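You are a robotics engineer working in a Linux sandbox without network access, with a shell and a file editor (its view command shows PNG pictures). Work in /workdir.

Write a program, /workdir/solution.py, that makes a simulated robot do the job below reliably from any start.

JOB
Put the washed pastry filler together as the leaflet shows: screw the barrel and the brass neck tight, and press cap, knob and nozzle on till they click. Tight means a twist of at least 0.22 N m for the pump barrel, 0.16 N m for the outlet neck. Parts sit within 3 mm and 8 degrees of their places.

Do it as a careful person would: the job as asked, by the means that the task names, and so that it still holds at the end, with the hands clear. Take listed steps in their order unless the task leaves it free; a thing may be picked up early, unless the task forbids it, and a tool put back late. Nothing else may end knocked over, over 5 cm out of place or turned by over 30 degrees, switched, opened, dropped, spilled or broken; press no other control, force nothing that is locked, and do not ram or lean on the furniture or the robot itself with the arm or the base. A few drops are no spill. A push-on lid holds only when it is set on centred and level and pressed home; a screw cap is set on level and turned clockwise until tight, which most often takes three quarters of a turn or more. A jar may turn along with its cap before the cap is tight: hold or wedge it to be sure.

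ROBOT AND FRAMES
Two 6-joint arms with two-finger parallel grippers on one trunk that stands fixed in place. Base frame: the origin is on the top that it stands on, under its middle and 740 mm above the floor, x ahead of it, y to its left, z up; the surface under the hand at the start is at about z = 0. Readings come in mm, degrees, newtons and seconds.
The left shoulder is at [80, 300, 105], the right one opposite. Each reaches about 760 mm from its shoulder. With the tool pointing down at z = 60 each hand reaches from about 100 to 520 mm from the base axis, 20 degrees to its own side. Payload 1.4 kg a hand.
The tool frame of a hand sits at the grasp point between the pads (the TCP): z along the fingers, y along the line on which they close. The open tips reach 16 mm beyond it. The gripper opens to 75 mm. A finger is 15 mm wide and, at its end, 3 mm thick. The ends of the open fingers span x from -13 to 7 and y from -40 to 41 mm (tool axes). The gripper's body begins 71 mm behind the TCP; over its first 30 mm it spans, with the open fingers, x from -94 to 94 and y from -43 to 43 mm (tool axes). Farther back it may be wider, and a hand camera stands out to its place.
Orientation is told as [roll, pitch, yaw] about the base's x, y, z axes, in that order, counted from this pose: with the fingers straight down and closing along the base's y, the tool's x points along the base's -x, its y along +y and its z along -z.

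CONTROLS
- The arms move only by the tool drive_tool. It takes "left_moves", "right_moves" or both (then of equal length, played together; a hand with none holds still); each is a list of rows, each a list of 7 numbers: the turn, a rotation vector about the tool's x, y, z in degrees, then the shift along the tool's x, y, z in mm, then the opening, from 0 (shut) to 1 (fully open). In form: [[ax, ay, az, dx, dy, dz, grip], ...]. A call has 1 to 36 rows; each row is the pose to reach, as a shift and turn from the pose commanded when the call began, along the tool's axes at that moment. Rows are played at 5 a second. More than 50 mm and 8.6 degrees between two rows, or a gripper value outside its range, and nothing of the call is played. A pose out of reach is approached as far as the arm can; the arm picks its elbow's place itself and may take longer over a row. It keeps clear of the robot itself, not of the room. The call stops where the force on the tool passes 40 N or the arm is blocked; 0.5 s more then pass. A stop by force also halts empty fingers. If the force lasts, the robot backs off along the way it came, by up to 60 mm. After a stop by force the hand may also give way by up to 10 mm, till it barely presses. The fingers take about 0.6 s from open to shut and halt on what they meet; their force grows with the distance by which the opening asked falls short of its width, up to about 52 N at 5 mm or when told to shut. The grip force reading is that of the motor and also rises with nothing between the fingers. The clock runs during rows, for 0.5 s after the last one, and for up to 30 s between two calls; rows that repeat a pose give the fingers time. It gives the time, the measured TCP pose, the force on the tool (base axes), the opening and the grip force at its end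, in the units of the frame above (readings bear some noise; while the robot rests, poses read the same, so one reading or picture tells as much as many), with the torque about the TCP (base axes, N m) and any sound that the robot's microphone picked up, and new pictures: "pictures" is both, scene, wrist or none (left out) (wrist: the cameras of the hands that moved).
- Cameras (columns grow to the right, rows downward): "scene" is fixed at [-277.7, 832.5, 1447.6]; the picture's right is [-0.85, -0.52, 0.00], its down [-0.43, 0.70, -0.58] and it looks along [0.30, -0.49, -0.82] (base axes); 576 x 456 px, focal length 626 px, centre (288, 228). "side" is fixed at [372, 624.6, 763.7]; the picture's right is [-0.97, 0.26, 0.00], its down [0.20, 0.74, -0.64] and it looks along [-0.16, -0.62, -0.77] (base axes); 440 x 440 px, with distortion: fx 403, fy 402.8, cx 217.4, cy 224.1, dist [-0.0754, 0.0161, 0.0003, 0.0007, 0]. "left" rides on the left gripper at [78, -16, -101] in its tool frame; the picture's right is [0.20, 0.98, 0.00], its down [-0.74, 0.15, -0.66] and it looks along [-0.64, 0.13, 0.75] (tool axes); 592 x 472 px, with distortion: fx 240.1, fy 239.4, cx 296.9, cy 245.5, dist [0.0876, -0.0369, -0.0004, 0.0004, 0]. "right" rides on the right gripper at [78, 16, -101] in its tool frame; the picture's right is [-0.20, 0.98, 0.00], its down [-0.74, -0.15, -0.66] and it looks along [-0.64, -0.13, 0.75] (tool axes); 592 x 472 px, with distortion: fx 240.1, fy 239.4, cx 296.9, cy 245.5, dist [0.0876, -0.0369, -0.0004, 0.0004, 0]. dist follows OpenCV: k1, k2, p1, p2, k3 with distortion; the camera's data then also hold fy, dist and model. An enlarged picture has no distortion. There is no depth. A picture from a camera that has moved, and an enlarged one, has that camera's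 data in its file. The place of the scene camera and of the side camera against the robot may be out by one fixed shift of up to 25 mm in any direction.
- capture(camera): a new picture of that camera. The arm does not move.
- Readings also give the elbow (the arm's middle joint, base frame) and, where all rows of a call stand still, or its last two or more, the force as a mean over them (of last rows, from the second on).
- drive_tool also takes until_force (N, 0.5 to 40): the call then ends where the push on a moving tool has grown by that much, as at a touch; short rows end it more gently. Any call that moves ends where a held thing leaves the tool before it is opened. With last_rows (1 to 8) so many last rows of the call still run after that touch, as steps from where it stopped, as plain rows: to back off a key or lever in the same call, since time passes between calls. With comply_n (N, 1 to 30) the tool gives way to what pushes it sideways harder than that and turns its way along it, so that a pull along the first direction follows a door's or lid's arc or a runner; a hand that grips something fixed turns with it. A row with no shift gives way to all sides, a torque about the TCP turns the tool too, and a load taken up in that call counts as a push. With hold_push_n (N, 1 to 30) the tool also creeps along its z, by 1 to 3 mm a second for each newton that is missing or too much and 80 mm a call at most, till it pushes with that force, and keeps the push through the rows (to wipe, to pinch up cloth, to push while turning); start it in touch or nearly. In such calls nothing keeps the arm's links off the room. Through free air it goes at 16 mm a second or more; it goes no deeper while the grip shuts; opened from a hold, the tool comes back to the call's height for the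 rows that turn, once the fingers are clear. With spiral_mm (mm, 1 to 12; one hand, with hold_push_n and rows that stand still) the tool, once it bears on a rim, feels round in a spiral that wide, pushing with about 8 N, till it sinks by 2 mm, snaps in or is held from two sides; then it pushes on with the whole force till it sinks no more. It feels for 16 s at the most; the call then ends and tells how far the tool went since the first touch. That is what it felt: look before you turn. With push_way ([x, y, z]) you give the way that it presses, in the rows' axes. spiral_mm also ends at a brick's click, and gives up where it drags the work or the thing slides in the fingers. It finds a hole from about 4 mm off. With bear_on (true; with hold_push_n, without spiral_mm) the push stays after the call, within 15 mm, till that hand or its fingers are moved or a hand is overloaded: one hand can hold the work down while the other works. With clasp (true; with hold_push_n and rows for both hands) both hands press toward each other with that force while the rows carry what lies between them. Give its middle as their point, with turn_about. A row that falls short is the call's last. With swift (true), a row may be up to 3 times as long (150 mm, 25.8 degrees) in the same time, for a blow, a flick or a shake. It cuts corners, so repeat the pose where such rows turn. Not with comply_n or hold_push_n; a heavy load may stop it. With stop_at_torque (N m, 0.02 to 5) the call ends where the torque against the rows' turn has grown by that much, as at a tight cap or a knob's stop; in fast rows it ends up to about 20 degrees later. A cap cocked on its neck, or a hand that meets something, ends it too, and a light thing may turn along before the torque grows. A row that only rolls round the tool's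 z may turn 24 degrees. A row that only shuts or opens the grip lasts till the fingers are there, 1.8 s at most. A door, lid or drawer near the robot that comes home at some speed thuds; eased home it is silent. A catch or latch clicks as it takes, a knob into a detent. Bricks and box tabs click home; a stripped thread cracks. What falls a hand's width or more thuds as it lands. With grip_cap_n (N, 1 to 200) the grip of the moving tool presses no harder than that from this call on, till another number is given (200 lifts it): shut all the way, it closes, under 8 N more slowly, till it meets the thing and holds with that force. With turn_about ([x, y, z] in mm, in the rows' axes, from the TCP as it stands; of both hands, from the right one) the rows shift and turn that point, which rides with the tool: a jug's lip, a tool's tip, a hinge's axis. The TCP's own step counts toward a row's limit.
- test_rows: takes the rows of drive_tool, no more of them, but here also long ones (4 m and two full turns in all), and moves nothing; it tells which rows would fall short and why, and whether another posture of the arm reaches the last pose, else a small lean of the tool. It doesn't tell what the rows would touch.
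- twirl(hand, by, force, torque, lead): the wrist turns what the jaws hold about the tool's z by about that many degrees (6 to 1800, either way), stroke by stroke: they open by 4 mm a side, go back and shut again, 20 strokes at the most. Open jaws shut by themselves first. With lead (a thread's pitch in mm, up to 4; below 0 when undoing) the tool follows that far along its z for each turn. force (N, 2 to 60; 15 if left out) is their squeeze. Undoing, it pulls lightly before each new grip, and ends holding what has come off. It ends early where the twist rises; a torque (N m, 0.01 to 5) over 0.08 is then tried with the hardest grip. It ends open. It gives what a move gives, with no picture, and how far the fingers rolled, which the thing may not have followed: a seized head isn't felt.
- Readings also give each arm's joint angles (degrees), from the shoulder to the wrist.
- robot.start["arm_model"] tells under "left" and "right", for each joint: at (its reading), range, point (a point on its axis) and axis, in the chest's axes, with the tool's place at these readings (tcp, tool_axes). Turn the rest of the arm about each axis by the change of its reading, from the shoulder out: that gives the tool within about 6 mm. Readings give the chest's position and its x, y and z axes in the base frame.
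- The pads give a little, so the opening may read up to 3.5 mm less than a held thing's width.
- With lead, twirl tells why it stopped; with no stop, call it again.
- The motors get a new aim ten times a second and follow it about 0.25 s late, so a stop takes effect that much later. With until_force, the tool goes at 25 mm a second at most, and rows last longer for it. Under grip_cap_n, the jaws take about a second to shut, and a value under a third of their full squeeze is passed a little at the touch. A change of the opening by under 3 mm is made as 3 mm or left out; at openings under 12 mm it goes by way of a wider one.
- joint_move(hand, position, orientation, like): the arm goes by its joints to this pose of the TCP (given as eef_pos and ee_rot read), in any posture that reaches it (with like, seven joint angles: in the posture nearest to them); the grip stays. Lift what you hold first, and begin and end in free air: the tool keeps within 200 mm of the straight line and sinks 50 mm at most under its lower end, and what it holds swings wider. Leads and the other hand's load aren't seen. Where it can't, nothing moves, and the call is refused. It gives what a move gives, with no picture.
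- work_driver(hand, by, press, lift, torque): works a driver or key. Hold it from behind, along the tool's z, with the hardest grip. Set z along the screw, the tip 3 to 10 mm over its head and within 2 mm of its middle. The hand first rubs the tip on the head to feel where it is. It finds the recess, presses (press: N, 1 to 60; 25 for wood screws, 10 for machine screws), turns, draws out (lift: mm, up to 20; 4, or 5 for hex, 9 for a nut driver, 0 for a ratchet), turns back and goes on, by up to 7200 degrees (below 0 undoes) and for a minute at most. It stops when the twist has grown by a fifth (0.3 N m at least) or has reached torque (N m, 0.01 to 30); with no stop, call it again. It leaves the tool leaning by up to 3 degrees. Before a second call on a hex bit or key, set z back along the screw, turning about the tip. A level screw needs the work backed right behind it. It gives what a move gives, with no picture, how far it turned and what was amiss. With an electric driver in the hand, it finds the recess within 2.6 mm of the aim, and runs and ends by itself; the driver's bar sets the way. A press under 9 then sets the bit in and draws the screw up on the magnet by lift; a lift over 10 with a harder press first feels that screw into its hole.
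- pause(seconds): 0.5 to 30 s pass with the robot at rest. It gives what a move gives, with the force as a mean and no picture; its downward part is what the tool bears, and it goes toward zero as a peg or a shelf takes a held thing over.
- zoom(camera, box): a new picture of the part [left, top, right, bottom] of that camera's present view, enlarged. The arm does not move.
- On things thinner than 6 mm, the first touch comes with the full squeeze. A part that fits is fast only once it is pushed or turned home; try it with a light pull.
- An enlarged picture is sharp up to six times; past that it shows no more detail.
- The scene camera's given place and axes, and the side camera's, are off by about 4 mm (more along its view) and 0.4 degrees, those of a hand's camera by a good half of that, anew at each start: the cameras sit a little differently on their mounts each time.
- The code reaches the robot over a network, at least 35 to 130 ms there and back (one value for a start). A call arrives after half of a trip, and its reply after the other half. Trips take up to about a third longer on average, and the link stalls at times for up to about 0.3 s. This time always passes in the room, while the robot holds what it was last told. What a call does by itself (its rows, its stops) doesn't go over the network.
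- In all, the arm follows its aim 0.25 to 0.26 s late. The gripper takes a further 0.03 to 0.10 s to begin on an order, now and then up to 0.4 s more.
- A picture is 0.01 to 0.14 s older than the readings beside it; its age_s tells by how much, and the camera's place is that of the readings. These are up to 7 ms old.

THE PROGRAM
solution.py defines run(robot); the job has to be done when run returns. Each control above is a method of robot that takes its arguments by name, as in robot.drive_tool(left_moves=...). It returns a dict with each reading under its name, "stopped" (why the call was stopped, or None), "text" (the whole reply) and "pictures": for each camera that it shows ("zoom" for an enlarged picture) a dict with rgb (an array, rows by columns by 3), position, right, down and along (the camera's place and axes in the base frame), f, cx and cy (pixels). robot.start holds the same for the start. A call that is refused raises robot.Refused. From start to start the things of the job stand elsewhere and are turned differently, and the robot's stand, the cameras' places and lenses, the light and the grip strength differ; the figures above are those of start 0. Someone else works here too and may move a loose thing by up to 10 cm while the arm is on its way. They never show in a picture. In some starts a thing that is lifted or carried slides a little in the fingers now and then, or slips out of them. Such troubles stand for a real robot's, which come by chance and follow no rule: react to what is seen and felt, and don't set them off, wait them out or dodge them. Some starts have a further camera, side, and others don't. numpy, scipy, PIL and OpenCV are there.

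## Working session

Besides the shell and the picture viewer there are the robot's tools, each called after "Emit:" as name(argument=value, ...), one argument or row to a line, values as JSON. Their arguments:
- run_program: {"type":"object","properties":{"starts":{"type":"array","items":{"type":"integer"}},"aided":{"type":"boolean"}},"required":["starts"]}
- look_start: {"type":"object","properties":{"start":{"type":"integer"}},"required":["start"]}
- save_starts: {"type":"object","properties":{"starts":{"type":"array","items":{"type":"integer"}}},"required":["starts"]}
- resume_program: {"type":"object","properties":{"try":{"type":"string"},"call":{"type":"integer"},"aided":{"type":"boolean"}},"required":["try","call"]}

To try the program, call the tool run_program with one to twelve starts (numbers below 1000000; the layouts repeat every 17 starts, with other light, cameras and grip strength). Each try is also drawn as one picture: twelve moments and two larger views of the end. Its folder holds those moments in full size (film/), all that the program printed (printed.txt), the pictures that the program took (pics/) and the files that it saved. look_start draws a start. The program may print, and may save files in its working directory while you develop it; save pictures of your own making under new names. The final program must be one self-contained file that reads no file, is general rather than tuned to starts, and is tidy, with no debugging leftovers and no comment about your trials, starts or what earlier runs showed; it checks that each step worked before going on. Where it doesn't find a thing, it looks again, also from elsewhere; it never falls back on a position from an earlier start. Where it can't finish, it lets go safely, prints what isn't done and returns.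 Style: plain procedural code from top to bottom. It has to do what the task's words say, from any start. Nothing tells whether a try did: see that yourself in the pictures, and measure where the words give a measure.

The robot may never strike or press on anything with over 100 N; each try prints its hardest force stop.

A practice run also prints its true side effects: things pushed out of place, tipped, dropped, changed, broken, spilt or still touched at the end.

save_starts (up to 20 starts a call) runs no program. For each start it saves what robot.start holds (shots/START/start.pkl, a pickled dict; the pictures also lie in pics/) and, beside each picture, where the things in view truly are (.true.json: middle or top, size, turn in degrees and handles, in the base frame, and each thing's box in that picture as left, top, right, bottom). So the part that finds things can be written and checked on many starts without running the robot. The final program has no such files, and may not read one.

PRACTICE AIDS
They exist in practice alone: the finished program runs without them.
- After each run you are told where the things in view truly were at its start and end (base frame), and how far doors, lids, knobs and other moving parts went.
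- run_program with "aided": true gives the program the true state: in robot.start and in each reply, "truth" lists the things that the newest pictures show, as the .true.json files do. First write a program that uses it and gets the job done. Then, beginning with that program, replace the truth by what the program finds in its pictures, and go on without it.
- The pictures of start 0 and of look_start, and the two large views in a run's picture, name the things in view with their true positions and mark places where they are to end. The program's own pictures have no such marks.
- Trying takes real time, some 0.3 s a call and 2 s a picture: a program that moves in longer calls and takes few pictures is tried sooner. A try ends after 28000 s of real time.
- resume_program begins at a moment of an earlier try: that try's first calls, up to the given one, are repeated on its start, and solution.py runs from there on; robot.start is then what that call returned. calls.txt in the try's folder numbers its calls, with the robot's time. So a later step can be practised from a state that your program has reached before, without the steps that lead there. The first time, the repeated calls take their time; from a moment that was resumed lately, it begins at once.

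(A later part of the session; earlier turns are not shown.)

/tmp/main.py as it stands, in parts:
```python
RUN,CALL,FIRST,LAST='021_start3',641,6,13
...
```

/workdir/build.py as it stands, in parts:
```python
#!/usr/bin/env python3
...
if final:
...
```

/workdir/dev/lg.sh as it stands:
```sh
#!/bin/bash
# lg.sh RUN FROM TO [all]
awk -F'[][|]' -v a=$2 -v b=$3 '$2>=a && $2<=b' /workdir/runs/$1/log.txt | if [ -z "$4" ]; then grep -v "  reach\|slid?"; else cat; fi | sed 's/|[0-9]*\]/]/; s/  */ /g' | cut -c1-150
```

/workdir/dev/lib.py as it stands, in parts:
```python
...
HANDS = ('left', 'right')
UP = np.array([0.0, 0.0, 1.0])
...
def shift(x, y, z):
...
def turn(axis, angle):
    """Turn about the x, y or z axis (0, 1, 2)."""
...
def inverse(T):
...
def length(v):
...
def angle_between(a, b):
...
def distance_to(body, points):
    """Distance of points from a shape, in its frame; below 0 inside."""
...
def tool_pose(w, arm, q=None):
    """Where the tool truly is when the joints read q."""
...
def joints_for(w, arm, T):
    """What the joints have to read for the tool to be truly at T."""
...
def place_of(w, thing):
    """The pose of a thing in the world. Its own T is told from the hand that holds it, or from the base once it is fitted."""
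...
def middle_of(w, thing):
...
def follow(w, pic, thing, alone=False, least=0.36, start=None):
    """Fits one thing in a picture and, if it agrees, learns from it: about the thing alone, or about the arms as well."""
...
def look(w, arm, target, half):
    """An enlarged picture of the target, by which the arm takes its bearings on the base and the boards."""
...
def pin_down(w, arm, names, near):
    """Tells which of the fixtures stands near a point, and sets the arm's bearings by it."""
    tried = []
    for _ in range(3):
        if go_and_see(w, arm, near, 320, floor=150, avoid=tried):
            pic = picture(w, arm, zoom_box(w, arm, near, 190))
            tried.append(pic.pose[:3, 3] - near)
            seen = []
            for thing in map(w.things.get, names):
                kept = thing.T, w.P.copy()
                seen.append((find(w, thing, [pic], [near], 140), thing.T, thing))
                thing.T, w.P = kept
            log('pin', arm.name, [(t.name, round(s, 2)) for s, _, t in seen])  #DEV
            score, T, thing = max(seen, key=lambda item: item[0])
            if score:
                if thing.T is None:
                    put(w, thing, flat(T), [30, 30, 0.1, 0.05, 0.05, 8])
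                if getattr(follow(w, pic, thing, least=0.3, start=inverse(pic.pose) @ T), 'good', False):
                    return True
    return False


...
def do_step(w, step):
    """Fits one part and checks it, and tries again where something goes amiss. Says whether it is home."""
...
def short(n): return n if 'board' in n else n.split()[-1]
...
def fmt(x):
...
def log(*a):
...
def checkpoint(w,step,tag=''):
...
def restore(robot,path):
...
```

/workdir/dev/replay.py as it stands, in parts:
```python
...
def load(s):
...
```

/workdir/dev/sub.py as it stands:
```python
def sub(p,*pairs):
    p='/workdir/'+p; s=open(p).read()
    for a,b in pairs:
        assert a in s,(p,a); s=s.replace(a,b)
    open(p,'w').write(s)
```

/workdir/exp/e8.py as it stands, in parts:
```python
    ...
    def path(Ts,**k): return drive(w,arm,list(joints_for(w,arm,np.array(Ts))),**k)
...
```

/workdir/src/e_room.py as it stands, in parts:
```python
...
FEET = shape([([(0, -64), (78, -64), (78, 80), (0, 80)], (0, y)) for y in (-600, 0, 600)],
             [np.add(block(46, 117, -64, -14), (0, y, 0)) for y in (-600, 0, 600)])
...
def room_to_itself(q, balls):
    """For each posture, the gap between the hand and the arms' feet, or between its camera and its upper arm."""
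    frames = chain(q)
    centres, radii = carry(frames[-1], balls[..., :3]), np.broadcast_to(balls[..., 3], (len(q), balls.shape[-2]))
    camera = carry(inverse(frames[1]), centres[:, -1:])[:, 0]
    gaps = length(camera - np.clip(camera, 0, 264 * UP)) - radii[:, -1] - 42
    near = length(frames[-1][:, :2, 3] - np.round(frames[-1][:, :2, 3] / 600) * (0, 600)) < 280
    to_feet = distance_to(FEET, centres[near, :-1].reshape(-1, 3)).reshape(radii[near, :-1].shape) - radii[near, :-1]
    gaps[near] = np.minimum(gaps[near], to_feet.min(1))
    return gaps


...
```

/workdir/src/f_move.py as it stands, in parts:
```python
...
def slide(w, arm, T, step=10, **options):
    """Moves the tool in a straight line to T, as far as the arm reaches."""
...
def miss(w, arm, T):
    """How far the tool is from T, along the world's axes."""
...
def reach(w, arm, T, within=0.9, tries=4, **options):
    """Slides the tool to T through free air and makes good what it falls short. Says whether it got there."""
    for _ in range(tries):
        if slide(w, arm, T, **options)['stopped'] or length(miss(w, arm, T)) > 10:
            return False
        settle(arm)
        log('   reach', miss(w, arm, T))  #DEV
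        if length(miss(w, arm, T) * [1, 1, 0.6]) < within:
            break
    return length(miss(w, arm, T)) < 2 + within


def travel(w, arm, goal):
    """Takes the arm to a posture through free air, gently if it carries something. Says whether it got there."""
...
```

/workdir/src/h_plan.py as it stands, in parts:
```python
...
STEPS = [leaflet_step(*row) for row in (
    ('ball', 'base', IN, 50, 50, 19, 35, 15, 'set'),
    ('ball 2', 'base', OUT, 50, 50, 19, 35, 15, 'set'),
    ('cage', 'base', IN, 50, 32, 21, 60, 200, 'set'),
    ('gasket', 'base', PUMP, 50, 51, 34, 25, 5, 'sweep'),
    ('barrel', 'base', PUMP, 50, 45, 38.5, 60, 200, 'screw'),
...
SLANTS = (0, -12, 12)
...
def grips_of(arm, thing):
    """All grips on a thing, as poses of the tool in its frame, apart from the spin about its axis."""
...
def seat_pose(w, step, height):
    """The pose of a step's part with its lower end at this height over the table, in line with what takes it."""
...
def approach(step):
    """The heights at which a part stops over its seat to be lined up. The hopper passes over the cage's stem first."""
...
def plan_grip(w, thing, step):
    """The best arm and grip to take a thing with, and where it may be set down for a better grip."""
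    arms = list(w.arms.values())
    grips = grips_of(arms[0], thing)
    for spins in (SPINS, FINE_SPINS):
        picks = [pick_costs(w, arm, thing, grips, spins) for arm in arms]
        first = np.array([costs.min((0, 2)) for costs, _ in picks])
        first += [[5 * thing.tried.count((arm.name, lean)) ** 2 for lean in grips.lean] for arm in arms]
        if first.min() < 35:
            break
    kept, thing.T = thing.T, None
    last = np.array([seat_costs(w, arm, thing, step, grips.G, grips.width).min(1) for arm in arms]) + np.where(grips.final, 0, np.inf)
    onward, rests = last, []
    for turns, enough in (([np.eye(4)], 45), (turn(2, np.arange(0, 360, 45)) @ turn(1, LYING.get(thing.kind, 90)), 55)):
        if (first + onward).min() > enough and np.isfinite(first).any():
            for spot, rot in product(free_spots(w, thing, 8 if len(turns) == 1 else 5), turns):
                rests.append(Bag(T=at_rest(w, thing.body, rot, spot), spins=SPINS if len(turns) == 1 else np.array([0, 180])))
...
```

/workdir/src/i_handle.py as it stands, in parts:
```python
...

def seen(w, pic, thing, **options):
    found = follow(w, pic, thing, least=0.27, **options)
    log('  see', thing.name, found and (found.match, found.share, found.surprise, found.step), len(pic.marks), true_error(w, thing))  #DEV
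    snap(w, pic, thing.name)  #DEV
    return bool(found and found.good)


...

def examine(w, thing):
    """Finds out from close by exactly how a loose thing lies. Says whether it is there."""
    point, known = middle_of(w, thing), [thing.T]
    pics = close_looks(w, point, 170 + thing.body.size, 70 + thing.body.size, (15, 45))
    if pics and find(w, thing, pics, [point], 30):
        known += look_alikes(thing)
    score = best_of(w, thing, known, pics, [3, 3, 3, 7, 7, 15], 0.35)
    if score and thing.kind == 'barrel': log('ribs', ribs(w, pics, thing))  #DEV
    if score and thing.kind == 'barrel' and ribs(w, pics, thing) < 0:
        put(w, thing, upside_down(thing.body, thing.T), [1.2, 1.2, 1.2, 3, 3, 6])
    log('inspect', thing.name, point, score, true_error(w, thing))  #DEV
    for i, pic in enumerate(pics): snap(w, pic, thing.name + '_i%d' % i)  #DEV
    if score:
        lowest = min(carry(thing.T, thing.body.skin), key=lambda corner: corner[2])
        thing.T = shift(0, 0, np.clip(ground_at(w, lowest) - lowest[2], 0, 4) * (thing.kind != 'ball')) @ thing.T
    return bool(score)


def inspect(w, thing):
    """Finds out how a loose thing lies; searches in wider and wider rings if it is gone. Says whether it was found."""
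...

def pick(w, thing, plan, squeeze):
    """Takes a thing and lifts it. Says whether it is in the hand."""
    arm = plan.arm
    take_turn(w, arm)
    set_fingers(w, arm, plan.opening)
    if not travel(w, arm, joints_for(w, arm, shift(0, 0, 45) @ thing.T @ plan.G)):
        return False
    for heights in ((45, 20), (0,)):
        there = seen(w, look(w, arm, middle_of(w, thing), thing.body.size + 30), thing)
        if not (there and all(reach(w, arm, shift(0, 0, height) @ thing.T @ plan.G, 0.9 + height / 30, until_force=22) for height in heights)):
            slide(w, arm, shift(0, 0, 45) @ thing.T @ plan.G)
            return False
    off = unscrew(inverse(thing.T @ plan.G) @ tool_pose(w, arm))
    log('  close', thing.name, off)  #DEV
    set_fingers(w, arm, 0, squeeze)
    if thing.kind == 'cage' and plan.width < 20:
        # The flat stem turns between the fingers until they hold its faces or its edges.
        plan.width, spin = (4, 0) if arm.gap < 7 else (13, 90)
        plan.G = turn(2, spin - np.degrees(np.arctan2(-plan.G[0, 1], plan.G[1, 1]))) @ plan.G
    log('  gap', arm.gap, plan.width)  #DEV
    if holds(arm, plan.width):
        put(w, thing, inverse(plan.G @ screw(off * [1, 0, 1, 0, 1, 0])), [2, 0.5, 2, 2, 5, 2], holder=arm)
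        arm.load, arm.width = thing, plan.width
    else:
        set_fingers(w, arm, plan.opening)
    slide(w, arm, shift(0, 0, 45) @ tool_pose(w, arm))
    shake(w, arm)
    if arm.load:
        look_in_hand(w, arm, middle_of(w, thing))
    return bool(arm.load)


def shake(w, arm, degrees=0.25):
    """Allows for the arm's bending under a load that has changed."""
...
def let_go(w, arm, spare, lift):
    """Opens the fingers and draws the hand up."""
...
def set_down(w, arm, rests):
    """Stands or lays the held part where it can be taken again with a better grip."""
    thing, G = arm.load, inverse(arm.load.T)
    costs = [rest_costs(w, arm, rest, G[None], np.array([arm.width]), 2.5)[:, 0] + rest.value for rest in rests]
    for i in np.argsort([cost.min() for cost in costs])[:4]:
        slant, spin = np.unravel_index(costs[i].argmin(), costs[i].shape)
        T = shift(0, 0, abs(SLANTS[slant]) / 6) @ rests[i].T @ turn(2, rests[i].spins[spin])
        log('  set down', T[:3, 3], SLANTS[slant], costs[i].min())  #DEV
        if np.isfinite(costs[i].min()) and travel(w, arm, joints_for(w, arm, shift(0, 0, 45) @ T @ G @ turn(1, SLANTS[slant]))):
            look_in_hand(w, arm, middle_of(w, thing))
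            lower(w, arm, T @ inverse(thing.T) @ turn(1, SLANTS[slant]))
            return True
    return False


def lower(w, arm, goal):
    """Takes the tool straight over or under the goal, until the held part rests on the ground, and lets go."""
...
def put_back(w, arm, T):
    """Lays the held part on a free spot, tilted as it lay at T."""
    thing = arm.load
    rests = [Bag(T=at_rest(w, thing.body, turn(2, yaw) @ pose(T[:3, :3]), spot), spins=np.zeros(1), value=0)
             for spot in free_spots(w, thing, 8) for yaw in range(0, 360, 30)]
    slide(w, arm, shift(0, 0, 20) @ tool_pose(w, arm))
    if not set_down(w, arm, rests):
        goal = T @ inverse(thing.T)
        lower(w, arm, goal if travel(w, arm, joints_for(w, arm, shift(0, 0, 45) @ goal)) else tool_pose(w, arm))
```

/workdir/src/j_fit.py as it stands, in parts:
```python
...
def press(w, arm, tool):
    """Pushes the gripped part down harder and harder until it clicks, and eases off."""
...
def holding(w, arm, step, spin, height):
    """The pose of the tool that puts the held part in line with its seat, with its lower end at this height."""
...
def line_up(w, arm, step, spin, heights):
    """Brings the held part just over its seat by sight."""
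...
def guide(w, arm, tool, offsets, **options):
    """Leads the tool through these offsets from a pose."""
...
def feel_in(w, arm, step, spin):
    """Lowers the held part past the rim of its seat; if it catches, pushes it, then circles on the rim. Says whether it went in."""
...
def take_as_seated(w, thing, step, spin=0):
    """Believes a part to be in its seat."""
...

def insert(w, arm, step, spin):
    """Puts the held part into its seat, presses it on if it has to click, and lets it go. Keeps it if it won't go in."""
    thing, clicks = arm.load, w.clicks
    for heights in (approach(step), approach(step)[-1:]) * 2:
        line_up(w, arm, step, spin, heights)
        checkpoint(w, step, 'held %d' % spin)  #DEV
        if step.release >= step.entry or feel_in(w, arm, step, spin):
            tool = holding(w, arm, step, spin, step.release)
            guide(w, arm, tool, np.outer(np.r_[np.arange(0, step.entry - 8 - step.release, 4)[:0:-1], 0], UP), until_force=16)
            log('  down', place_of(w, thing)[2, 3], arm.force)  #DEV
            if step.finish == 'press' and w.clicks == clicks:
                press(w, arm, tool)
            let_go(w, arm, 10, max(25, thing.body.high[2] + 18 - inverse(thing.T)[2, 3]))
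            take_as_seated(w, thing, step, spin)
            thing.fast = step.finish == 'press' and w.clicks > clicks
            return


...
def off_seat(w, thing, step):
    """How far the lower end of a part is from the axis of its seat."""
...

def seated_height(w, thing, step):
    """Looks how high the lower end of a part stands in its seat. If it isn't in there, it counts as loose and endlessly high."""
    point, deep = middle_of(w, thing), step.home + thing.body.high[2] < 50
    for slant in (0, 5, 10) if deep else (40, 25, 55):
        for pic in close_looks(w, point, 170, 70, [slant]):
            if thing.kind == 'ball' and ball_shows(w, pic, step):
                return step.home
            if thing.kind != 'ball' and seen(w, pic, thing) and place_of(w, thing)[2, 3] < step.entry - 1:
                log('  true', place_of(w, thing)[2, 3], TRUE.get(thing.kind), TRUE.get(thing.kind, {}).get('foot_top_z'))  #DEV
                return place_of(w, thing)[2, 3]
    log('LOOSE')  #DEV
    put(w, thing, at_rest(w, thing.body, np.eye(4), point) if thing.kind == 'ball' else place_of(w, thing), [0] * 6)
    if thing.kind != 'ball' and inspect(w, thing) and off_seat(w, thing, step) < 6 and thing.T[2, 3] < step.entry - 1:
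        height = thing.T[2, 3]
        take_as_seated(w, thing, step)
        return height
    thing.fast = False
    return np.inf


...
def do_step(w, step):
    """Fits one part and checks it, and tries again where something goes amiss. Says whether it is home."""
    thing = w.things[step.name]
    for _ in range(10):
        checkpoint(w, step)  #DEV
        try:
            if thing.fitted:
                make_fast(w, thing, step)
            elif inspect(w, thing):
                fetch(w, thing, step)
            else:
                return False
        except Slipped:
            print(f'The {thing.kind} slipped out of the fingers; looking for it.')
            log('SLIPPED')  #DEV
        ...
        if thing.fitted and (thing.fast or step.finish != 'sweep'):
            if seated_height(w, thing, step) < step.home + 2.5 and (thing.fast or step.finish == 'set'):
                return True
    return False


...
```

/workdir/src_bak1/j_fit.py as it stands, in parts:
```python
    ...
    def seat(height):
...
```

```bash
cd /workdir && rm -rf src_bak1 && cp -r src src_bak4 && python3 - <<'E'
import sys; sys.path.insert(0,'dev')
from sub import sub
sub('src/e_room.py',
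("""    to_feet = distance_to(FEET, centres[near, :-1].reshape(-1, 3)).reshape(radii[near, :-1].shape) - radii[near, :-1]
""","""    to_feet = distance_to(FEET, centres[near].reshape(-1, 3)).reshape(radii[near].shape) - radii[near]
"""))
sub('src/f_move.py',
('''    """Slides the tool to T through free air and makes good what it falls short. Says whether it got there."""
    for _ in range(tries):
''','''    """Slides the tool to T and makes good what it falls short, unless it touches something. Says whether it got there."""
    force = arm.force
    for _ in range(tries):
'''),
("""        if length(miss(w, arm, T) * [1, 1, 0.6]) < within:
""","""        if length(miss(w, arm, T) * [1, 1, 0.6]) < within or arm.force[2] > force[2] + 12:
"""))
sub('src/h_plan.py',
("""        first += [[5 * thing.tried.count((arm.name, lean)) ** 2 for lean in grips.lean] for arm in arms]
""","""        first += [5 * sum(np.abs(grips.lean - lean) < 10 * (name == arm.name) for name, lean in [('', 0), *thing.tried]) ** 2 for arm in arms]
"""))
sub('src/i_handle.py',
('''def examine(w, thing):
    """Finds out from close by exactly how a loose thing lies. Says whether it is there."""
    point, known = middle_of(w, thing), [thing.T]
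''','''def examine(w, thing, likely=()):
    """Finds out from close by exactly how a loose thing lies, with some likely poses in mind. Says whether it is there."""
    point, known = middle_of(w, thing), [thing.T, *likely]
'''),
("""    if not travel(w, arm, joints_for(w, arm, shift(0, 0, 45) @ thing.T @ plan.G)):
        return False
    for heights in ((45, 20), (0,)):
        there = seen(w, look(w, arm, middle_of(w, thing), thing.body.size + 30), thing)
        if not (there and all(reach(w, arm, shift(0, 0, height) @ thing.T @ plan.G, 0.9 + height / 30, until_force=22) for height in heights)):
            slide(w, arm, shift(0, 0, 45) @ thing.T @ plan.G)
            return False
""","""    if not come_down(w, arm, thing, plan.G):
        return False
"""),
('''def pick(w, thing, plan, squeeze):''','''def come_down(w, arm, thing, G):
    """Brings the open fingers down round a thing by sight. Says whether they got there; a grip that was blocked counts twice as tried."""
    clear = travel(w, arm, joints_for(w, arm, shift(0, 0, 45) @ thing.T @ G))
    for heights in ((45, 20), (5, 0)) if clear else ():
        pic = look(w, arm, middle_of(w, thing), thing.body.size + 30)
        there = seen(w, pic, thing)
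        if not there:
            shake(w, arm, 0.6)
            there = seen(w, pic, thing, 0.38)
        clear = not there or all(reach(w, arm, shift(0, 0, height) @ thing.T @ G, 1.1 + height / 30, until_force=22) for height in heights)
        if not (there and clear):
            slide(w, arm, shift(0, 0, 45) @ thing.T @ G)
            break
    thing.tried += thing.tried[-1:] * (not clear)
    return clear and there


def pick(w, thing, plan, squeeze):'''),
('''def seen(w, pic, thing, **options):
    found = follow(w, pic, thing, least=0.27, **options)
''','''def seen(w, pic, thing, least=0.27):
    found = follow(w, pic, thing, least=least)
'''),
("""        arm.load, arm.width = thing, plan.width
""","""        arm.load, arm.width, arm.pinch = thing, plan.width, plan.G[2, 3]
"""),
("""            lower(w, arm, T @ inverse(thing.T) @ turn(1, SLANTS[slant]))
""","""            lower(w, arm, T @ inverse(thing.T) @ turn(1, SLANTS[slant]))
            thing.T = T
"""),
("""    slide(w, arm, shift(0, 0, 20) @ tool_pose(w, arm))
    if not set_down""","""    if not set_down"""))
sub('src/j_fit.py',
('''def insert(w, arm, step, spin):
    """Puts the held part into its seat, presses it on if it has to click, and lets it go. Keeps it if it won't go in."""
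    thing, clicks = arm.load, w.clicks
    for heights in (approach(step), approach(step)[-1:]) * 2:
        line_up(w, arm, step, spin, heights)
        checkpoint(w, step, 'held %d' % spin)  #DEV
        if step.release >= step.entry or feel_in(w, arm, step, spin):
            tool = holding(w, arm, step, spin, step.release)
            guide(w, arm, tool, np.outer(np.r_[np.arange(0, step.entry - 8 - step.release, 4)[:0:-1], 0], UP), until_force=16)
            log('  down', place_of(w, thing)[2, 3], arm.force)  #DEV
            if step.finish == 'press' and w.clicks == clicks:
                press(w, arm, tool)
            let_go(w, arm, 10, max(25, thing.body.high[2] + 18 - inverse(thing.T)[2, 3]))
            take_as_seated(w, thing, step, spin)
            thing.fast = step.finish == 'press' and w.clicks > clicks
            return
''','''def enter(w, arm, step, spin):
    """Lines the held part up and lowers it into its seat, in a few goes, unless it has slid to the fingertips. Says whether it went in."""
    for heights, doubt in ((approach(step), 0.25), (approach(step)[-1:], 0.5)) * 2:
        shake(w, arm, doubt)
        line_up(w, arm, step, spin, heights)
        checkpoint(w, step, 'held %d' % spin)  #DEV
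        if inverse(arm.load.T)[2, 3] > arm.pinch + 18:
            break
        if step.release >= step.entry or feel_in(w, arm, step, spin):
            way = np.r_[np.arange(0, step.entry - 8 - step.release, 4)[:0:-1], 0]
            guide(w, arm, holding(w, arm, step, spin, step.release), np.outer(way, UP), until_force=16)
            log('  down', place_of(w, arm.load)[2, 3], arm.force)  #DEV
            if place_of(w, arm.load)[2, 3] < step.release + 14:
                return True
    return False


def insert(w, arm, step, spin):
    """Puts the held part into its seat, presses it on if it has to click, and lets it go. Keeps it if it won't go in."""
    thing, clicks, stages = arm.load, w.clicks, [step]
    if step.name == 'cap':
        # It has to find the rod first, and then the rim of the barrel.
        stages = [Bag(**vars(step) | {'release': 136}), Bag(**vars(step) | {'on': 'barrel', 'entry': 113.5})]
    if not all(enter(w, arm, stage, spin) for stage in stages):
        slide(w, arm, holding(w, arm, step, spin, approach(step)[0]))
        return
    if step.finish == 'press' and w.clicks == clicks:
        press(w, arm, holding(w, arm, stages[-1], spin, step.release))
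    let_go(w, arm, 10, max(25, thing.body.high[2] + 18 - inverse(thing.T)[2, 3]))
    take_as_seated(w, thing, step, spin)
    thing.fast = step.finish == 'press' and w.clicks > clicks
'''),
('''def seated_height(w, thing, step):''','''def askew(w, step):
    """Poses in which a part may have caught on its way into its seat."""
    leans = [np.eye(4), *(turn(2, np.arange(0, 360, 60)) @ turn(1, 15))]
    return [seat_pose(w, step, height) @ lean for height in np.arange(step.entry + 2, step.home, -10) for lean in leans]


def seated_height(w, thing, step):'''),
("""    if thing.kind != 'ball' and inspect(w, thing) and off_seat(w, thing, step) < 6 and thing.T[2, 3] < step.entry - 1:
        height = thing.T[2, 3]
        take_as_seated(w, thing, step)
        return height
""","""    kept = thing.T
    if thing.kind == 'ball' or not examine(w, thing, askew(w, step)):
        thing.T = kept
    elif off_seat(w, thing, step) < 4 and angle_between(thing.T[:3, 2], UP) < 6 and thing.T[2, 3] < min(step.entry - 1, step.home + 12):
        height = thing.T[2, 3]
        take_as_seated(w, thing, step)
        return height
"""),
("""            if seated_height(w, thing, step) < step.home + 2.5 and (thing.fast or step.finish == 'set'):
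""","""            if seated_height(w, thing, step) < step.home + 3.2 and (thing.fast or step.finish == 'set'):
"""))
E
python3 --version; python3 build.py exp/none.py; cat exp/r.py; cat dev/res.sh
```

```text
Python 3.13.15
1944 lines
def run(robot):
    w=restore(robot,'/workdir/runs/%s/cp/%04d.pkl'%(RUN,CALL))
    for step in STEPS[FIRST:LAST]:
        if not do_step(w,step): print('failed',step.name); break
    checkpoint(w,step,'end')
#!/bin/bash
# res.sh RUN CALL FIRST LAST [main]
cd /workdir; (echo "RUN,CALL,FIRST,LAST='$1',$2,$3,$4"; cat ${5:-exp/r.py}) > /tmp/main.py; python3 build.py /tmp/main.py
```

```bash
cd /workdir && python3 - <<'E'
import sys; sys.path.insert(0,'dev')
from sub import sub
sub('src/h_plan.py',
("""        first = np.array([costs.min((0, 2)) for costs, _ in picks])
        first += [5 * sum(np.abs(grips.lean - lean) < 10 * (name == arm.name) for name, lean in [('', 0), *thing.tried]) ** 2 for arm in arms]
""","""        first = np.array([costs.min((0, 2)) for costs, _ in picks]) + 5 * again ** 2
"""),
("""    grips = grips_of(arms[0], thing)
    for spins in""","""    grips = grips_of(arms[0], thing)
    again = np.zeros((2, len(grips.lean)))
    for name, lean in thing.tried:
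        again[HANDS.index(name)] += np.abs(grips.lean - lean) < 10
    for spins in"""))
E
cat > exp/r2.py <<'E'
def run(robot):
    w=restore(robot,'/workdir/runs/%s/cp/%04d.pkl'%(RUN,CALL))
    step=STEPS[FIRST]; thing=w.things[step.name]
    take_as_seated(w,thing,step); log('H',seated_height(w,thing,step))
    for step in STEPS[FIRST:LAST]:
        if not do_step(w,step): print('failed',step.name); break
    checkpoint(w,step,'end')
E
export OMP_NUM_THREADS=1 OPENBLAS_NUM_THREADS=1; python3 build.py; (timeout 500 python3 dev/fake.py 0 1 2 3 5 6 > /tmp/f1.txt 2>&1 & timeout 500 python3 dev/fake.py 7 8 9 10 11 12 13 > /tmp/f2.txt 2>&1; wait); cut -c1-330 /tmp/f1.txt /tmp/f2.txt; ls runs/026_start43/cp | tail -3; dev/res.sh 026_start39 598 7 9 exp/r2.py
```

```text
1944 lines
0 sim 893 s, 445 calls, cpu 38 | ball l0(25) | ball l-10(32) | cage l0(13) | gask l10(25) Sl0/150 | barr l44(36) Sl10/135 | neck l-129(57) r44(20) Sr20/150 | pist r-30(14) | cap r20(24) | knob r-150(67) l44(20) | nozz r-129(70) l58(28) | coll r10(23) | hopp l-30(13) | cove l-20(16)
1 sim 824 s, 423 calls, cpu 35 | ball l0(24) | ball l0(25) | cage l0(12) | gask l0(22) Sl0/150 | barr l90(58) l-58(17) Sl0/150 | neck l90(51) l44(20) Sl0/150 | pist l-37(22) | cap l10(28) | knob l-20(15) | nozz r51(31) | coll l-10(22) | hopp l-30(13) | cove l-10(17)
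no route [-33.9 -6.5 129.9 77.6 -18.1 -35.5] [46.9 44.5 131.1 93.6 42.9 81.1]
2 sim 929 s, 494 calls, cpu 98 | ball l0(26) | ball r10(36) | cage l-90(81) l-90(93) r51(32) | gask l10(31) Sr0/150 | barr r-114(48) r-58(17) Sr0/150 | neck r-90(52) r-58(21) Sr0/105 | pist r90(70) r-30(14) | cap r-10(22) | knob r-20(15) | nozz r-114(78) r58(31) | coll r10(22) | hopp l-30(13) | cove l-20(16)
3 sim 778 s, 397 calls, cpu 15 | ball l0(25) | ball l-10(32) | cage l0(13) | gask l0(24) Sl0/150 | barr r44(18) Sl10/135 | neck r-58(20) Sr20/150 | pist r-30(15) | cap r44(24) | knob r-20(17) | nozz r51(24) | coll r-20(24) | hopp l-30(13) | cove l-20(16)
5 sim 792 s, 407 calls, cpu 22 | ball l0(24) | ball l0(25) | cage l0(12) | gask l0(22) Sl0/150 | barr l-20(14) Sl0/150 | neck l-90(62) l-58(21) Sl0/150 | pist l-37(22) | cap l-10(25) | knob l-37(24) | nozz r58(36) | coll l10(23) | hopp l-30(13) | cove l-10(15)
6 sim 810 s, 415 calls, cpu 20 | ball l0(26) | ball r10(36) | cage l10(15) | gask l10(31) Sr0/150 | barr r-10(11) Sr0/150 | neck r37(22) Sr0/105 | pist r-30(14) | cap r-10(23) | knob l-150(80) r44(21) | nozz r51(26) | coll r10(17) | hopp l-30(13) | cove l-20(16)
7 sim 824 s, 403 calls, cpu 43 | ball l0(25) | ball l0(27) | cage l0(12) | gask l0(23) Sl0/150 | barr r-114(47) l44(17) Sl0/150 | neck r44(24) Sl10/150 | pist r-37(17) | cap r30(32) | knob l-20(18) | nozz l58(57) | coll r10(24) | hopp l-30(13) | cove l-10(15)
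8 sim 854 s, 430 calls, cpu 29 | ball l0(25) | ball l10(31) | cage l10(18) | gask l0(23) Sl0/150 | barr r58(23) Sl10/135 | neck r51(33) Sr20/150 | pist r-30(14) | cap r20(24) | knob r-150(67) l44(20) | nozz r-90(106) l58(27) | coll r20(17) | hopp l-30(13) | cove l-20(16)
9 sim 800 s, 420 calls, cpu 37 | ball l0(26) | ball l20(38) | cage l-10(15) | gask l0(26) Sr0/150 | barr r-58(29) Sr0/150 | neck r51(22) Sr20/150 | pist r-66(63) r-30(14) | cap r20(24) | knob r-20(15) | nozz r-90(66) r58(27) | coll r-30(21) | hopp l-30(13) | cove l-20(16)
10 sim 870 s, 429 calls, cpu 42 | ball l0(25) | ball l0(26) | cage l-66(57) l0(13) | gask l0(23) Sl0/150 | barr r-30(17) Sl0/150 | neck r44(21) Sl0/150 | pist l-30(18) | cap l-10(26) | knob l-20(15) | nozz r66(62) r58(31) | coll r20(29) | hopp l-30(13) | cove l-10(15)
11 sim 897 s, 458 calls, cpu 61 | ball l0(25) | ball l-10(31) | cage l-90(62) r51(29) | gask l0(23) Sl0/150 | barr r-114(47) l44(18) Sl10/135 | neck r-90(55) r-58(22) Sr20/150 | pist r-30(14) | cap r20(24) | knob r-30(16) | nozz r-114(60) l58(28) | coll r10(23) | hopp l-30(13) | cove l-20(16)
12 sim 808 s, 420 calls, cpu 37 | ball l0(24) | ball l0(25) | cage l0(12) | gask l0(22) Sl0/150 | barr l44(25) Sl0/150 | neck l44(26) Sl0/150 | pist l90(86) l-66(55) l-30(15) | cap l-10(20) | knob l-20(15) | nozz r-58(28) | coll l10(25) | hopp l-30(13) | cove l-10(15)
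13 sim 825 s, 418 calls, cpu 29 | ball r0(25) | ball r0(26) | cage l-20(15) | gask r0(23) Sr0/150 | barr r51(28) Sr0/150 | neck r90(75) r-58(20) Sr10/150 | pist r-44(26) | cap r-20(29) | knob r-20(16) | nozz r-129(87) r58(36) | coll r-10(27) | hopp l-30(14) | cove r-20(16)
0523.pkl
0539.pkl
0660.pkl
1953 lines
```

Emit:
resume_program(
  try="026_start39",
  call=598,
  aided=true,
)

```text
start 39: the program ran to its end; ended at 1528 s after 293 calls; force stops 0; side effects: none; picture: runs/027_start39/film.png
truly, at the start (base frame, mm): valve ball middle [274.0, 389.0, 27.0], turned -80.0 degrees; valve ball middle [265.0, 438.0, 27.0], turned -80.0 degrees; valve cage middle [177.0, 496.0, 23.0], turned 87.0 degrees; hopper middle [427.0, 407.0, 56.0], turned -167.0 degrees; hopper cover middle [383.0, 554.0, 27.0], turned 165.0 degrees; gasket middle [332.0, 409.0, 23.0], turned -80.0 degrees; piston middle [444.0, -67.0, 70.0], turned -133.0 degrees; drip collar middle [135.0, -84.0, 7.0], turned -1.0 degrees; pump barrel middle [410.0, -5.0, 50.0], turned 90.0 degrees; barrel cap middle [181.0, -166.0, 8.0], turned -179.0 degrees; plunger knob middle [403.0, -132.0, 25.0], turned 66.0 degrees; outlet neck middle [441.0, 71.0, 16.0], turned -155.0 degrees; nozzle middle [333.0, -94.0, 22.0], turned -51.0 degrees; pastry filler base middle [345.0, 215.0, 25.0], turned -90.0 degrees; filler leaflet middle [600.0, 207.0, 133.0], turned -90.0 degrees; hopper board middle [345.0, 473.0, 12.0], turned -80.0 degrees
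truly, at the end (base frame, mm): valve ball middle [345.0, 293.0, 27.0], turned -103.0 degrees; valve ball middle [344.0, 131.0, 27.0], turned -140.0 degrees; valve cage middle [345.0, 293.0, 44.0], turned 0.0 degrees; hopper middle [427.0, 407.0, 56.0], turned -167.0 degrees; hopper cover middle [383.0, 554.0, 27.0], turned 165.0 degrees; gasket middle [344.0, 204.0, 36.0], turned 176.0 degrees; piston middle [205.0, 101.0, 10.0], turned -78.0 degrees; drip collar middle [135.0, -84.0, 7.0], turned -1.0 degrees; pump barrel middle [345.0, 203.0, 76.0], turned 107.0 degrees; barrel cap middle [345.0, 203.0, 112.0], turned 4.0 degrees; plunger knob middle [341.0, 204.0, 133.0], turned 91.0 degrees; outlet neck middle [344.0, 131.0, 62.0], turned -176.0 degrees; nozzle middle [330.0, -97.0, 21.0], turned -112.0 degrees; hopper board middle [345.0, 473.0, 12.0], turned -80.0 degrees; pump board middle [340.0, -55.0, 11.0], turned -90.0 degrees; pastry filler base middle [345.0, 215.0, 25.0], turned -90.0 degrees
failed knob
```

```bash
cd /workdir && dev/lg.sh 027_start39 0 700 | head -44; ls runs/027_start39/ov | head -24 | tr '\n' ' '
```

```text
[601] see cap (0.05 0.87 0.13 [-0.16 -0.02 0.47 0.03 -0.10 -0.00]) 2 [ 5.1 -5.1 -4.9] tilt 0/22
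[603] see cap (0.09 0.84 2.63 [-0.2 0.2 3.6 0.1 -0.5 -0.0]) 3 [ 5.1 -5.1 -4.9] tilt 0/22
[605] see cap (0.08 0.89 2.88 [-0.0 -0.3 -4.1 -0.4 0.1 0.0]) 1 [ 5.1 -5.1 -4.9] tilt 0/22
[605] LOOSE
[609] inspect cap [354.1 200.8 112.0] 0.50 [0.6 0.6 0.5] tilt 23/22
[609] H inf
[609] == CP 609 cap 
[613] inspect cap [360.0 205.2 117.4] 0.49 [0.4 0.8 0.5] tilt 23/22
[613] plan cap left lean -37 G [-2.6 0.0 9.8] first 10.96 last 6.72 onward 6.72 0
[616] see cap (0.53 0.87 0.29 [0.55 0.43 -0.22 -0.05 -0.26 0.01]) 4 [-0.1 0.9 0.1] tilt 22/22
[619] see cap (0.56 0.87 0.37 [-0.22 0.06 0.16 -0.07 -0.06 -0.01]) 4 [-0.1 0.8 0.3] tilt 22/22
[621] close cap [-0.56 0.75 0.31 -0.21 -0.09 -0.16]
[622] gap 46.80 49
[624] see cap (0.61 0.80 0.82 [-0.8 -0.3 -0.1 -1.4 -1.1 0.1]) 4 [0.1 0.4 1.4] tilt 21/21
[627] see cap (0.64 0.80 0.06 [0.13 0.05 -0.07 -0.08 -0.07 -0.01]) 3 [-0.4 0.3 0.5] tilt 0/0
[627] over seat [-0.07 -0.59 -0.64 0.14 0.13 -0.45]
[629] see cap (0.64 0.80 0.00 [-0.00 -0.00 -0.01 -0.02 -0.02 -0.00]) 3 [-0.2 0.5 0.9] tilt 0/0
[629] over seat [-0.4 0.1 -1.3 -0.1 0.3 -0.5]
[630] == CP 630 cap held 60
[632] see cap (0.67 0.70 0.01 [0.01 -0.01 -0.02 -0.00 0.03 0.00]) 3 [-0.4 0.6 0. ] tilt 0/0
[632] depth 7.07 [2.7 0.8 1.7] [0.12 -0.04 0.09 -0.16 0.14 0.24]
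[633] down 136.54 [2.5 0.0 2.0]
[635] see cap (0.67 0.70 0.01 [-0.05 -0.01 -0.01 -0.01 -0.01 0.00]) 2 [0.1 0.1 0.9] tilt 0/0
[635] over seat [-0.18 -0.15 0.29 0.01 -0.10 -0.34]
[637] see cap (0.59 0.67 0.10 [-0.12 -0.09 0.04 -0.02 -0.12 0.01]) 2 [-0.3 0.5 0.4] tilt 0/1
[637] over seat [-0.03 0.43 0.80 0.15 -0.42 -0.17]
[641] == CP 641 cap held 60
[643] see cap (0.64 0.67 0.07 [0.01 -0.03 0.01 -0.01 0.35 0.02]) 1 [-0.2 1.4 0.4] tilt 1/1
[643] depth -0.80 [-4.3 3.4 17.3] [0.18 -0.26 -0.15 -0.03 -0.04 0.01]
[645] see cap (0.61 0.67 0.31 [-0.11 -0.04 0.03 0.01 0.79 0.03]) 1 [-0.1 0.8 0.4] tilt 0/1
[645] depth -0.80 [-2.9 4.7 16.0] [0.15 -0.34 -0.24 -0.10 -0.02 -0.00]
[647] see cap (0.67 0.67 0.03 [0.02 0.04 0.01 0.02 0.15 -0.00]) 1 [0.5 0.7 0.3] tilt 1/1
[647] depth -0.73 [-5.0 2.9 17.1] [0.20 -0.16 -0.11 -0.07 -0.08 0.01]
[652] see cap (0.56 0.68 0.10 [-0.15 -0.04 0.03 0.12 0.04 0.01]) 2 [-0.8 -0.3 0.1] tilt 1/1
[652] over seat [0.2 2.4 0.4 0.6 -0.1 0.7]
[656] == CP 656 cap held 60
[658] see cap (0.63 0.66 0.12 [-0.06 -0.02 0.01 0.03 0.48 0.01]) 1 [0.3 0.5 0.1] tilt 1/1
[658] depth -0.53 [-2.0 5.6 15.1] [0.12 -0.21 -0.20 -0.10 -0.04 -0.00]
[660] see cap (0.64 0.67 0.31 [-0.10 0.02 0.02 0.07 0.75 0.01]) 1 [0.4 0.8 0.2] tilt 1/1
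[660] depth -0.54 [-1.1 7.3 18.2] [0.13 -0.36 -0.35 -0.16 0.00 -0.04]
[662] see cap (0.60 0.66 0.07 [-0.06 0.04 0.00 0.08 0.21 -0.01]) 1 [0.6 0.7 0.1] tilt 1/1
[662] depth -0.51 [-3.5 5.9 16.8] [0.12 -0.26 -0.19 -0.06 -0.02 0.00]
[666] see cap (0.68 0.70 0.05 [0.06 0.06 -0.01 0.01 0.09 -0.01]) 2 [-0.4 0.3 0.6] tilt 1/0
[666] over seat [-1.1 -2.3 -0.0 -0.6 0.3 -0.4]
601_cap.jpg 603_cap.jpg 605_cap.jpg 609_cap_i0.jpg 609_cap_i1.jpg 613_cap_i0.jpg 613_cap_i1.jpg 616_cap.jpg 619_cap.jpg 624_cap.jpg 627_cap.jpg 629_cap.jpg 632_cap.jpg 635_cap.jpg 637_cap.jpg 643_cap.jpg 645_cap.jpg 647_cap.jpg 652_cap.jpg 658_cap.jpg 660_cap.jpg 662_cap.jpg 666_cap.jpg 671_cap.jpg 
```

```bash
cd /workdir && python3 dev/mont.py /tmp/m.png 3 0.7 runs/027_start39/ov/{619_cap,624_cap,627_cap,632_cap,637_cap,643_cap}.jpg; dev/lg.sh 027_start39 667 900 | grep -v "see \|over seat" | head -60 | cut -c1-100; cat > /tmp/t6.py <<'E'
import pickle,glob,sys
sys.path.insert(0,'/workdir/dev'); from surv import *
last=None
for f in sorted(glob.glob('/workdir/runs/%s/st/*.pkl'%sys.argv[1])):
    TR=pickle.load(open(f,'rb'))[-1]; s=' | '.join(fmt(TR[k]) for k in sys.argv[2:])
    if s!=last: print(f[-7:-4],s)
    last=s
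E
python3 /tmp/t6.py 027_start39 piston cap | head -24
```

```text
[674] == CP 674 cap held 60
[676] depth -0.64 [-3.7 3.9 15.5] [0.24 -0.25 -0.21 -0.07 -0.08 0.00]
[678] depth -0.73 [-1.9 3.1 16.5] [0.20 -0.43 -0.31 -0.05 -0.04 0.01]
[680] depth -0.50 [-4.3 5.3 16.4] [0.23 -0.20 -0.16 -0.07 -0.10 0.02]
[686] == CP 686 cap held 60
[688] depth -0.73 [-4.4 6.9 16.3] [0.10 -0.34 -0.28 -0.03 0.06 -0.06]
[690] depth -0.77 [-4.3 7.2 22.2] [0.07 -0.39 -0.38 -0.11 0.11 -0.09]
[692] depth -0.87 [-3.6 7.5 15.0] [0.18 -0.22 -0.23 -0.07 0.03 -0.09]
[693] set down [129.4 83.0 9.2] 0 12.00
[702] == CP 702 cap 
[706] inspect cap [130.0 80.0 16.6] 0.66 [1.3 0.2 0.6] tilt 0/0
[706] plan cap left lean -10 G [-2.9 0.0 18.7] first 13.57 last 7.78 onward 7.78 0
[715] == CP 715 cap 
[719] inspect cap [131.7 85.0 8.5] 0.63 [ 0.7 -0.8 -0.4] tilt 1/0
[719] plan cap left lean 20 G [2.8 0.0 18.7] first 15.34 last 8.53 onward 8.53 0
[730] close cap [-0.70 -0.83 -0.36 0.12 -0.27 0.04]
[731] gap 47.00 49
[744] == CP 744 cap held 66
[746] depth 6.34 [-0.9 -0.3 1.7] [-0.01 0.04 0.02 -0.05 0.06 0.10]
[747] down 136.62 [0.2 0.6 1.2]
[755] == CP 755 cap held 66
[757] depth 7.43 [1.4 -0.1 1.5] [0.00 0.08 -0.02 -0.02 -0.06 0.00]
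[758] down 105.48 [0.5 1.0 4.1]
[759] HEARD snap
[759] press 10 [-1.0 4.1 15.4] [-1.0 -0.6 -1.6]
[764] true 104.68 [344 203 112] yaw 4 tilt 0 (104.00 120.00)
[764] == CP 764 knob 
[769] inspect knob [407.0 -134.9 21.9] 0.76 [-0.2 1.4 -1.3] tilt 1/0
[769] plan knob left lean -37 G [-7.4 0.0 21.2] first 18.97 last 6.08 onward 6.08 0
[780] close knob [1.0 -0.4 0.6 -0.0 -0.2 -0.2]
[781] gap 30.80 32.00
[793] == CP 793 knob held 117
[795] depth 9.47 [1.5 -2.5 1.6] [0.04 0.02 -0.02 -0.02 -0.04 0.02]
[796] down 139.36 [2.6 -1.2 1.4]
[797] press 10 [1.6 0.1 1.6] [-8.8 3.5 -12.9]
[798] press 18 [1.5 0.9 3.7] [-14.6 4.8 -19.7]
[799] press 25 [-1.6 1.1 15.0] [-15.0 5.1 -21.6]
[800] press 32 [-3.3 2.2 21.7] [-15.8 5.5 -25.8]
[801] press 38 [-4.4 3.2 29.4] [-16.8 5.7 -27.4]
[810] LOOSE
[814] inspect knob [353.9 200.8 154.0] 0 None
[814] == CP 814 knob 
[818] inspect knob [353.9 200.8 154.0] 0 None
[828] search knob 0 170 5 [341 204 133] yaw 91 tilt 0
[851] search knob 140 400 11 [341 204 133] yaw 91 tilt 0
[869] search knob 370 2000 8 [341 204 133] yaw 91 tilt 0
[891] search knob 0 400 10 [341 204 133] yaw 91 tilt 0
[891] == CP 891 knob end
601 [349 207  98] yaw -112 tilt 7 | [350 208 117] yaw -4 tilt 22
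624 [348 206 132] yaw -110 tilt 6 | [350 207 163] yaw -4 tilt 21
627 [344 202 171] yaw -112 tilt 4 | [344 202 171] yaw -63 tilt 0
629 [345 204 170] yaw -112 tilt 6 | [344 203 154] yaw -63 tilt 0
632 [347 205 170] yaw -108 tilt 9 | [345 202 145] yaw -63 tilt 0
635 [347 206 170] yaw -105 tilt 11 | [345 203 141] yaw -63 tilt 0
637 [351 209 167] yaw -110 tilt 13 | [345 203 126] yaw -63 tilt 1
643 [351 210 164] yaw -110 tilt 10 | [346 204 122] yaw -62 tilt 1
645 [351 209 164] yaw -111 tilt 10 | [347 204 122] yaw -62 tilt 1
647 [353 208 164] yaw -113 tilt 11 | [348 204 122] yaw -62 tilt 1
652 [352 209 164] yaw -109 tilt 11 | [347 204 126] yaw -62 tilt 1
658 [352 209 164] yaw -109 tilt 11 | [347 204 122] yaw -62 tilt 1
660 [351 209 164] yaw -110 tilt 10 | [347 204 122] yaw -62 tilt 1
662 [352 209 164] yaw -112 tilt 11 | [347 204 122] yaw -63 tilt 1
666 [347 206 170] yaw -75 tilt 14 | [343 201 141] yaw -63 tilt 0
671 [352 209 165] yaw -67 tilt 11 | [346 205 125] yaw -62 tilt 1
676 [351 209 164] yaw -68 tilt 10 | [347 204 122] yaw -62 tilt 1
680 [352 209 164] yaw -69 tilt 11 | [347 204 122] yaw -63 tilt 1
682 [351 209 165] yaw -65 tilt 11 | [346 204 124] yaw -63 tilt 0
688 [351 210 164] yaw -67 tilt 11 | [347 204 122] yaw -62 tilt 0
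690 [351 210 164] yaw -68 tilt 11 | [347 204 122] yaw -62 tilt 0
692 [352 209 164] yaw -69 tilt 11 | [347 204 122] yaw -62 tilt 0
695 [202 108  10] yaw -79 tilt 95 | [114  76  66] yaw -125 tilt 21
704 [203 106  10] yaw -79 tilt 95 | [124  85   8] yaw -121 tilt 0
```

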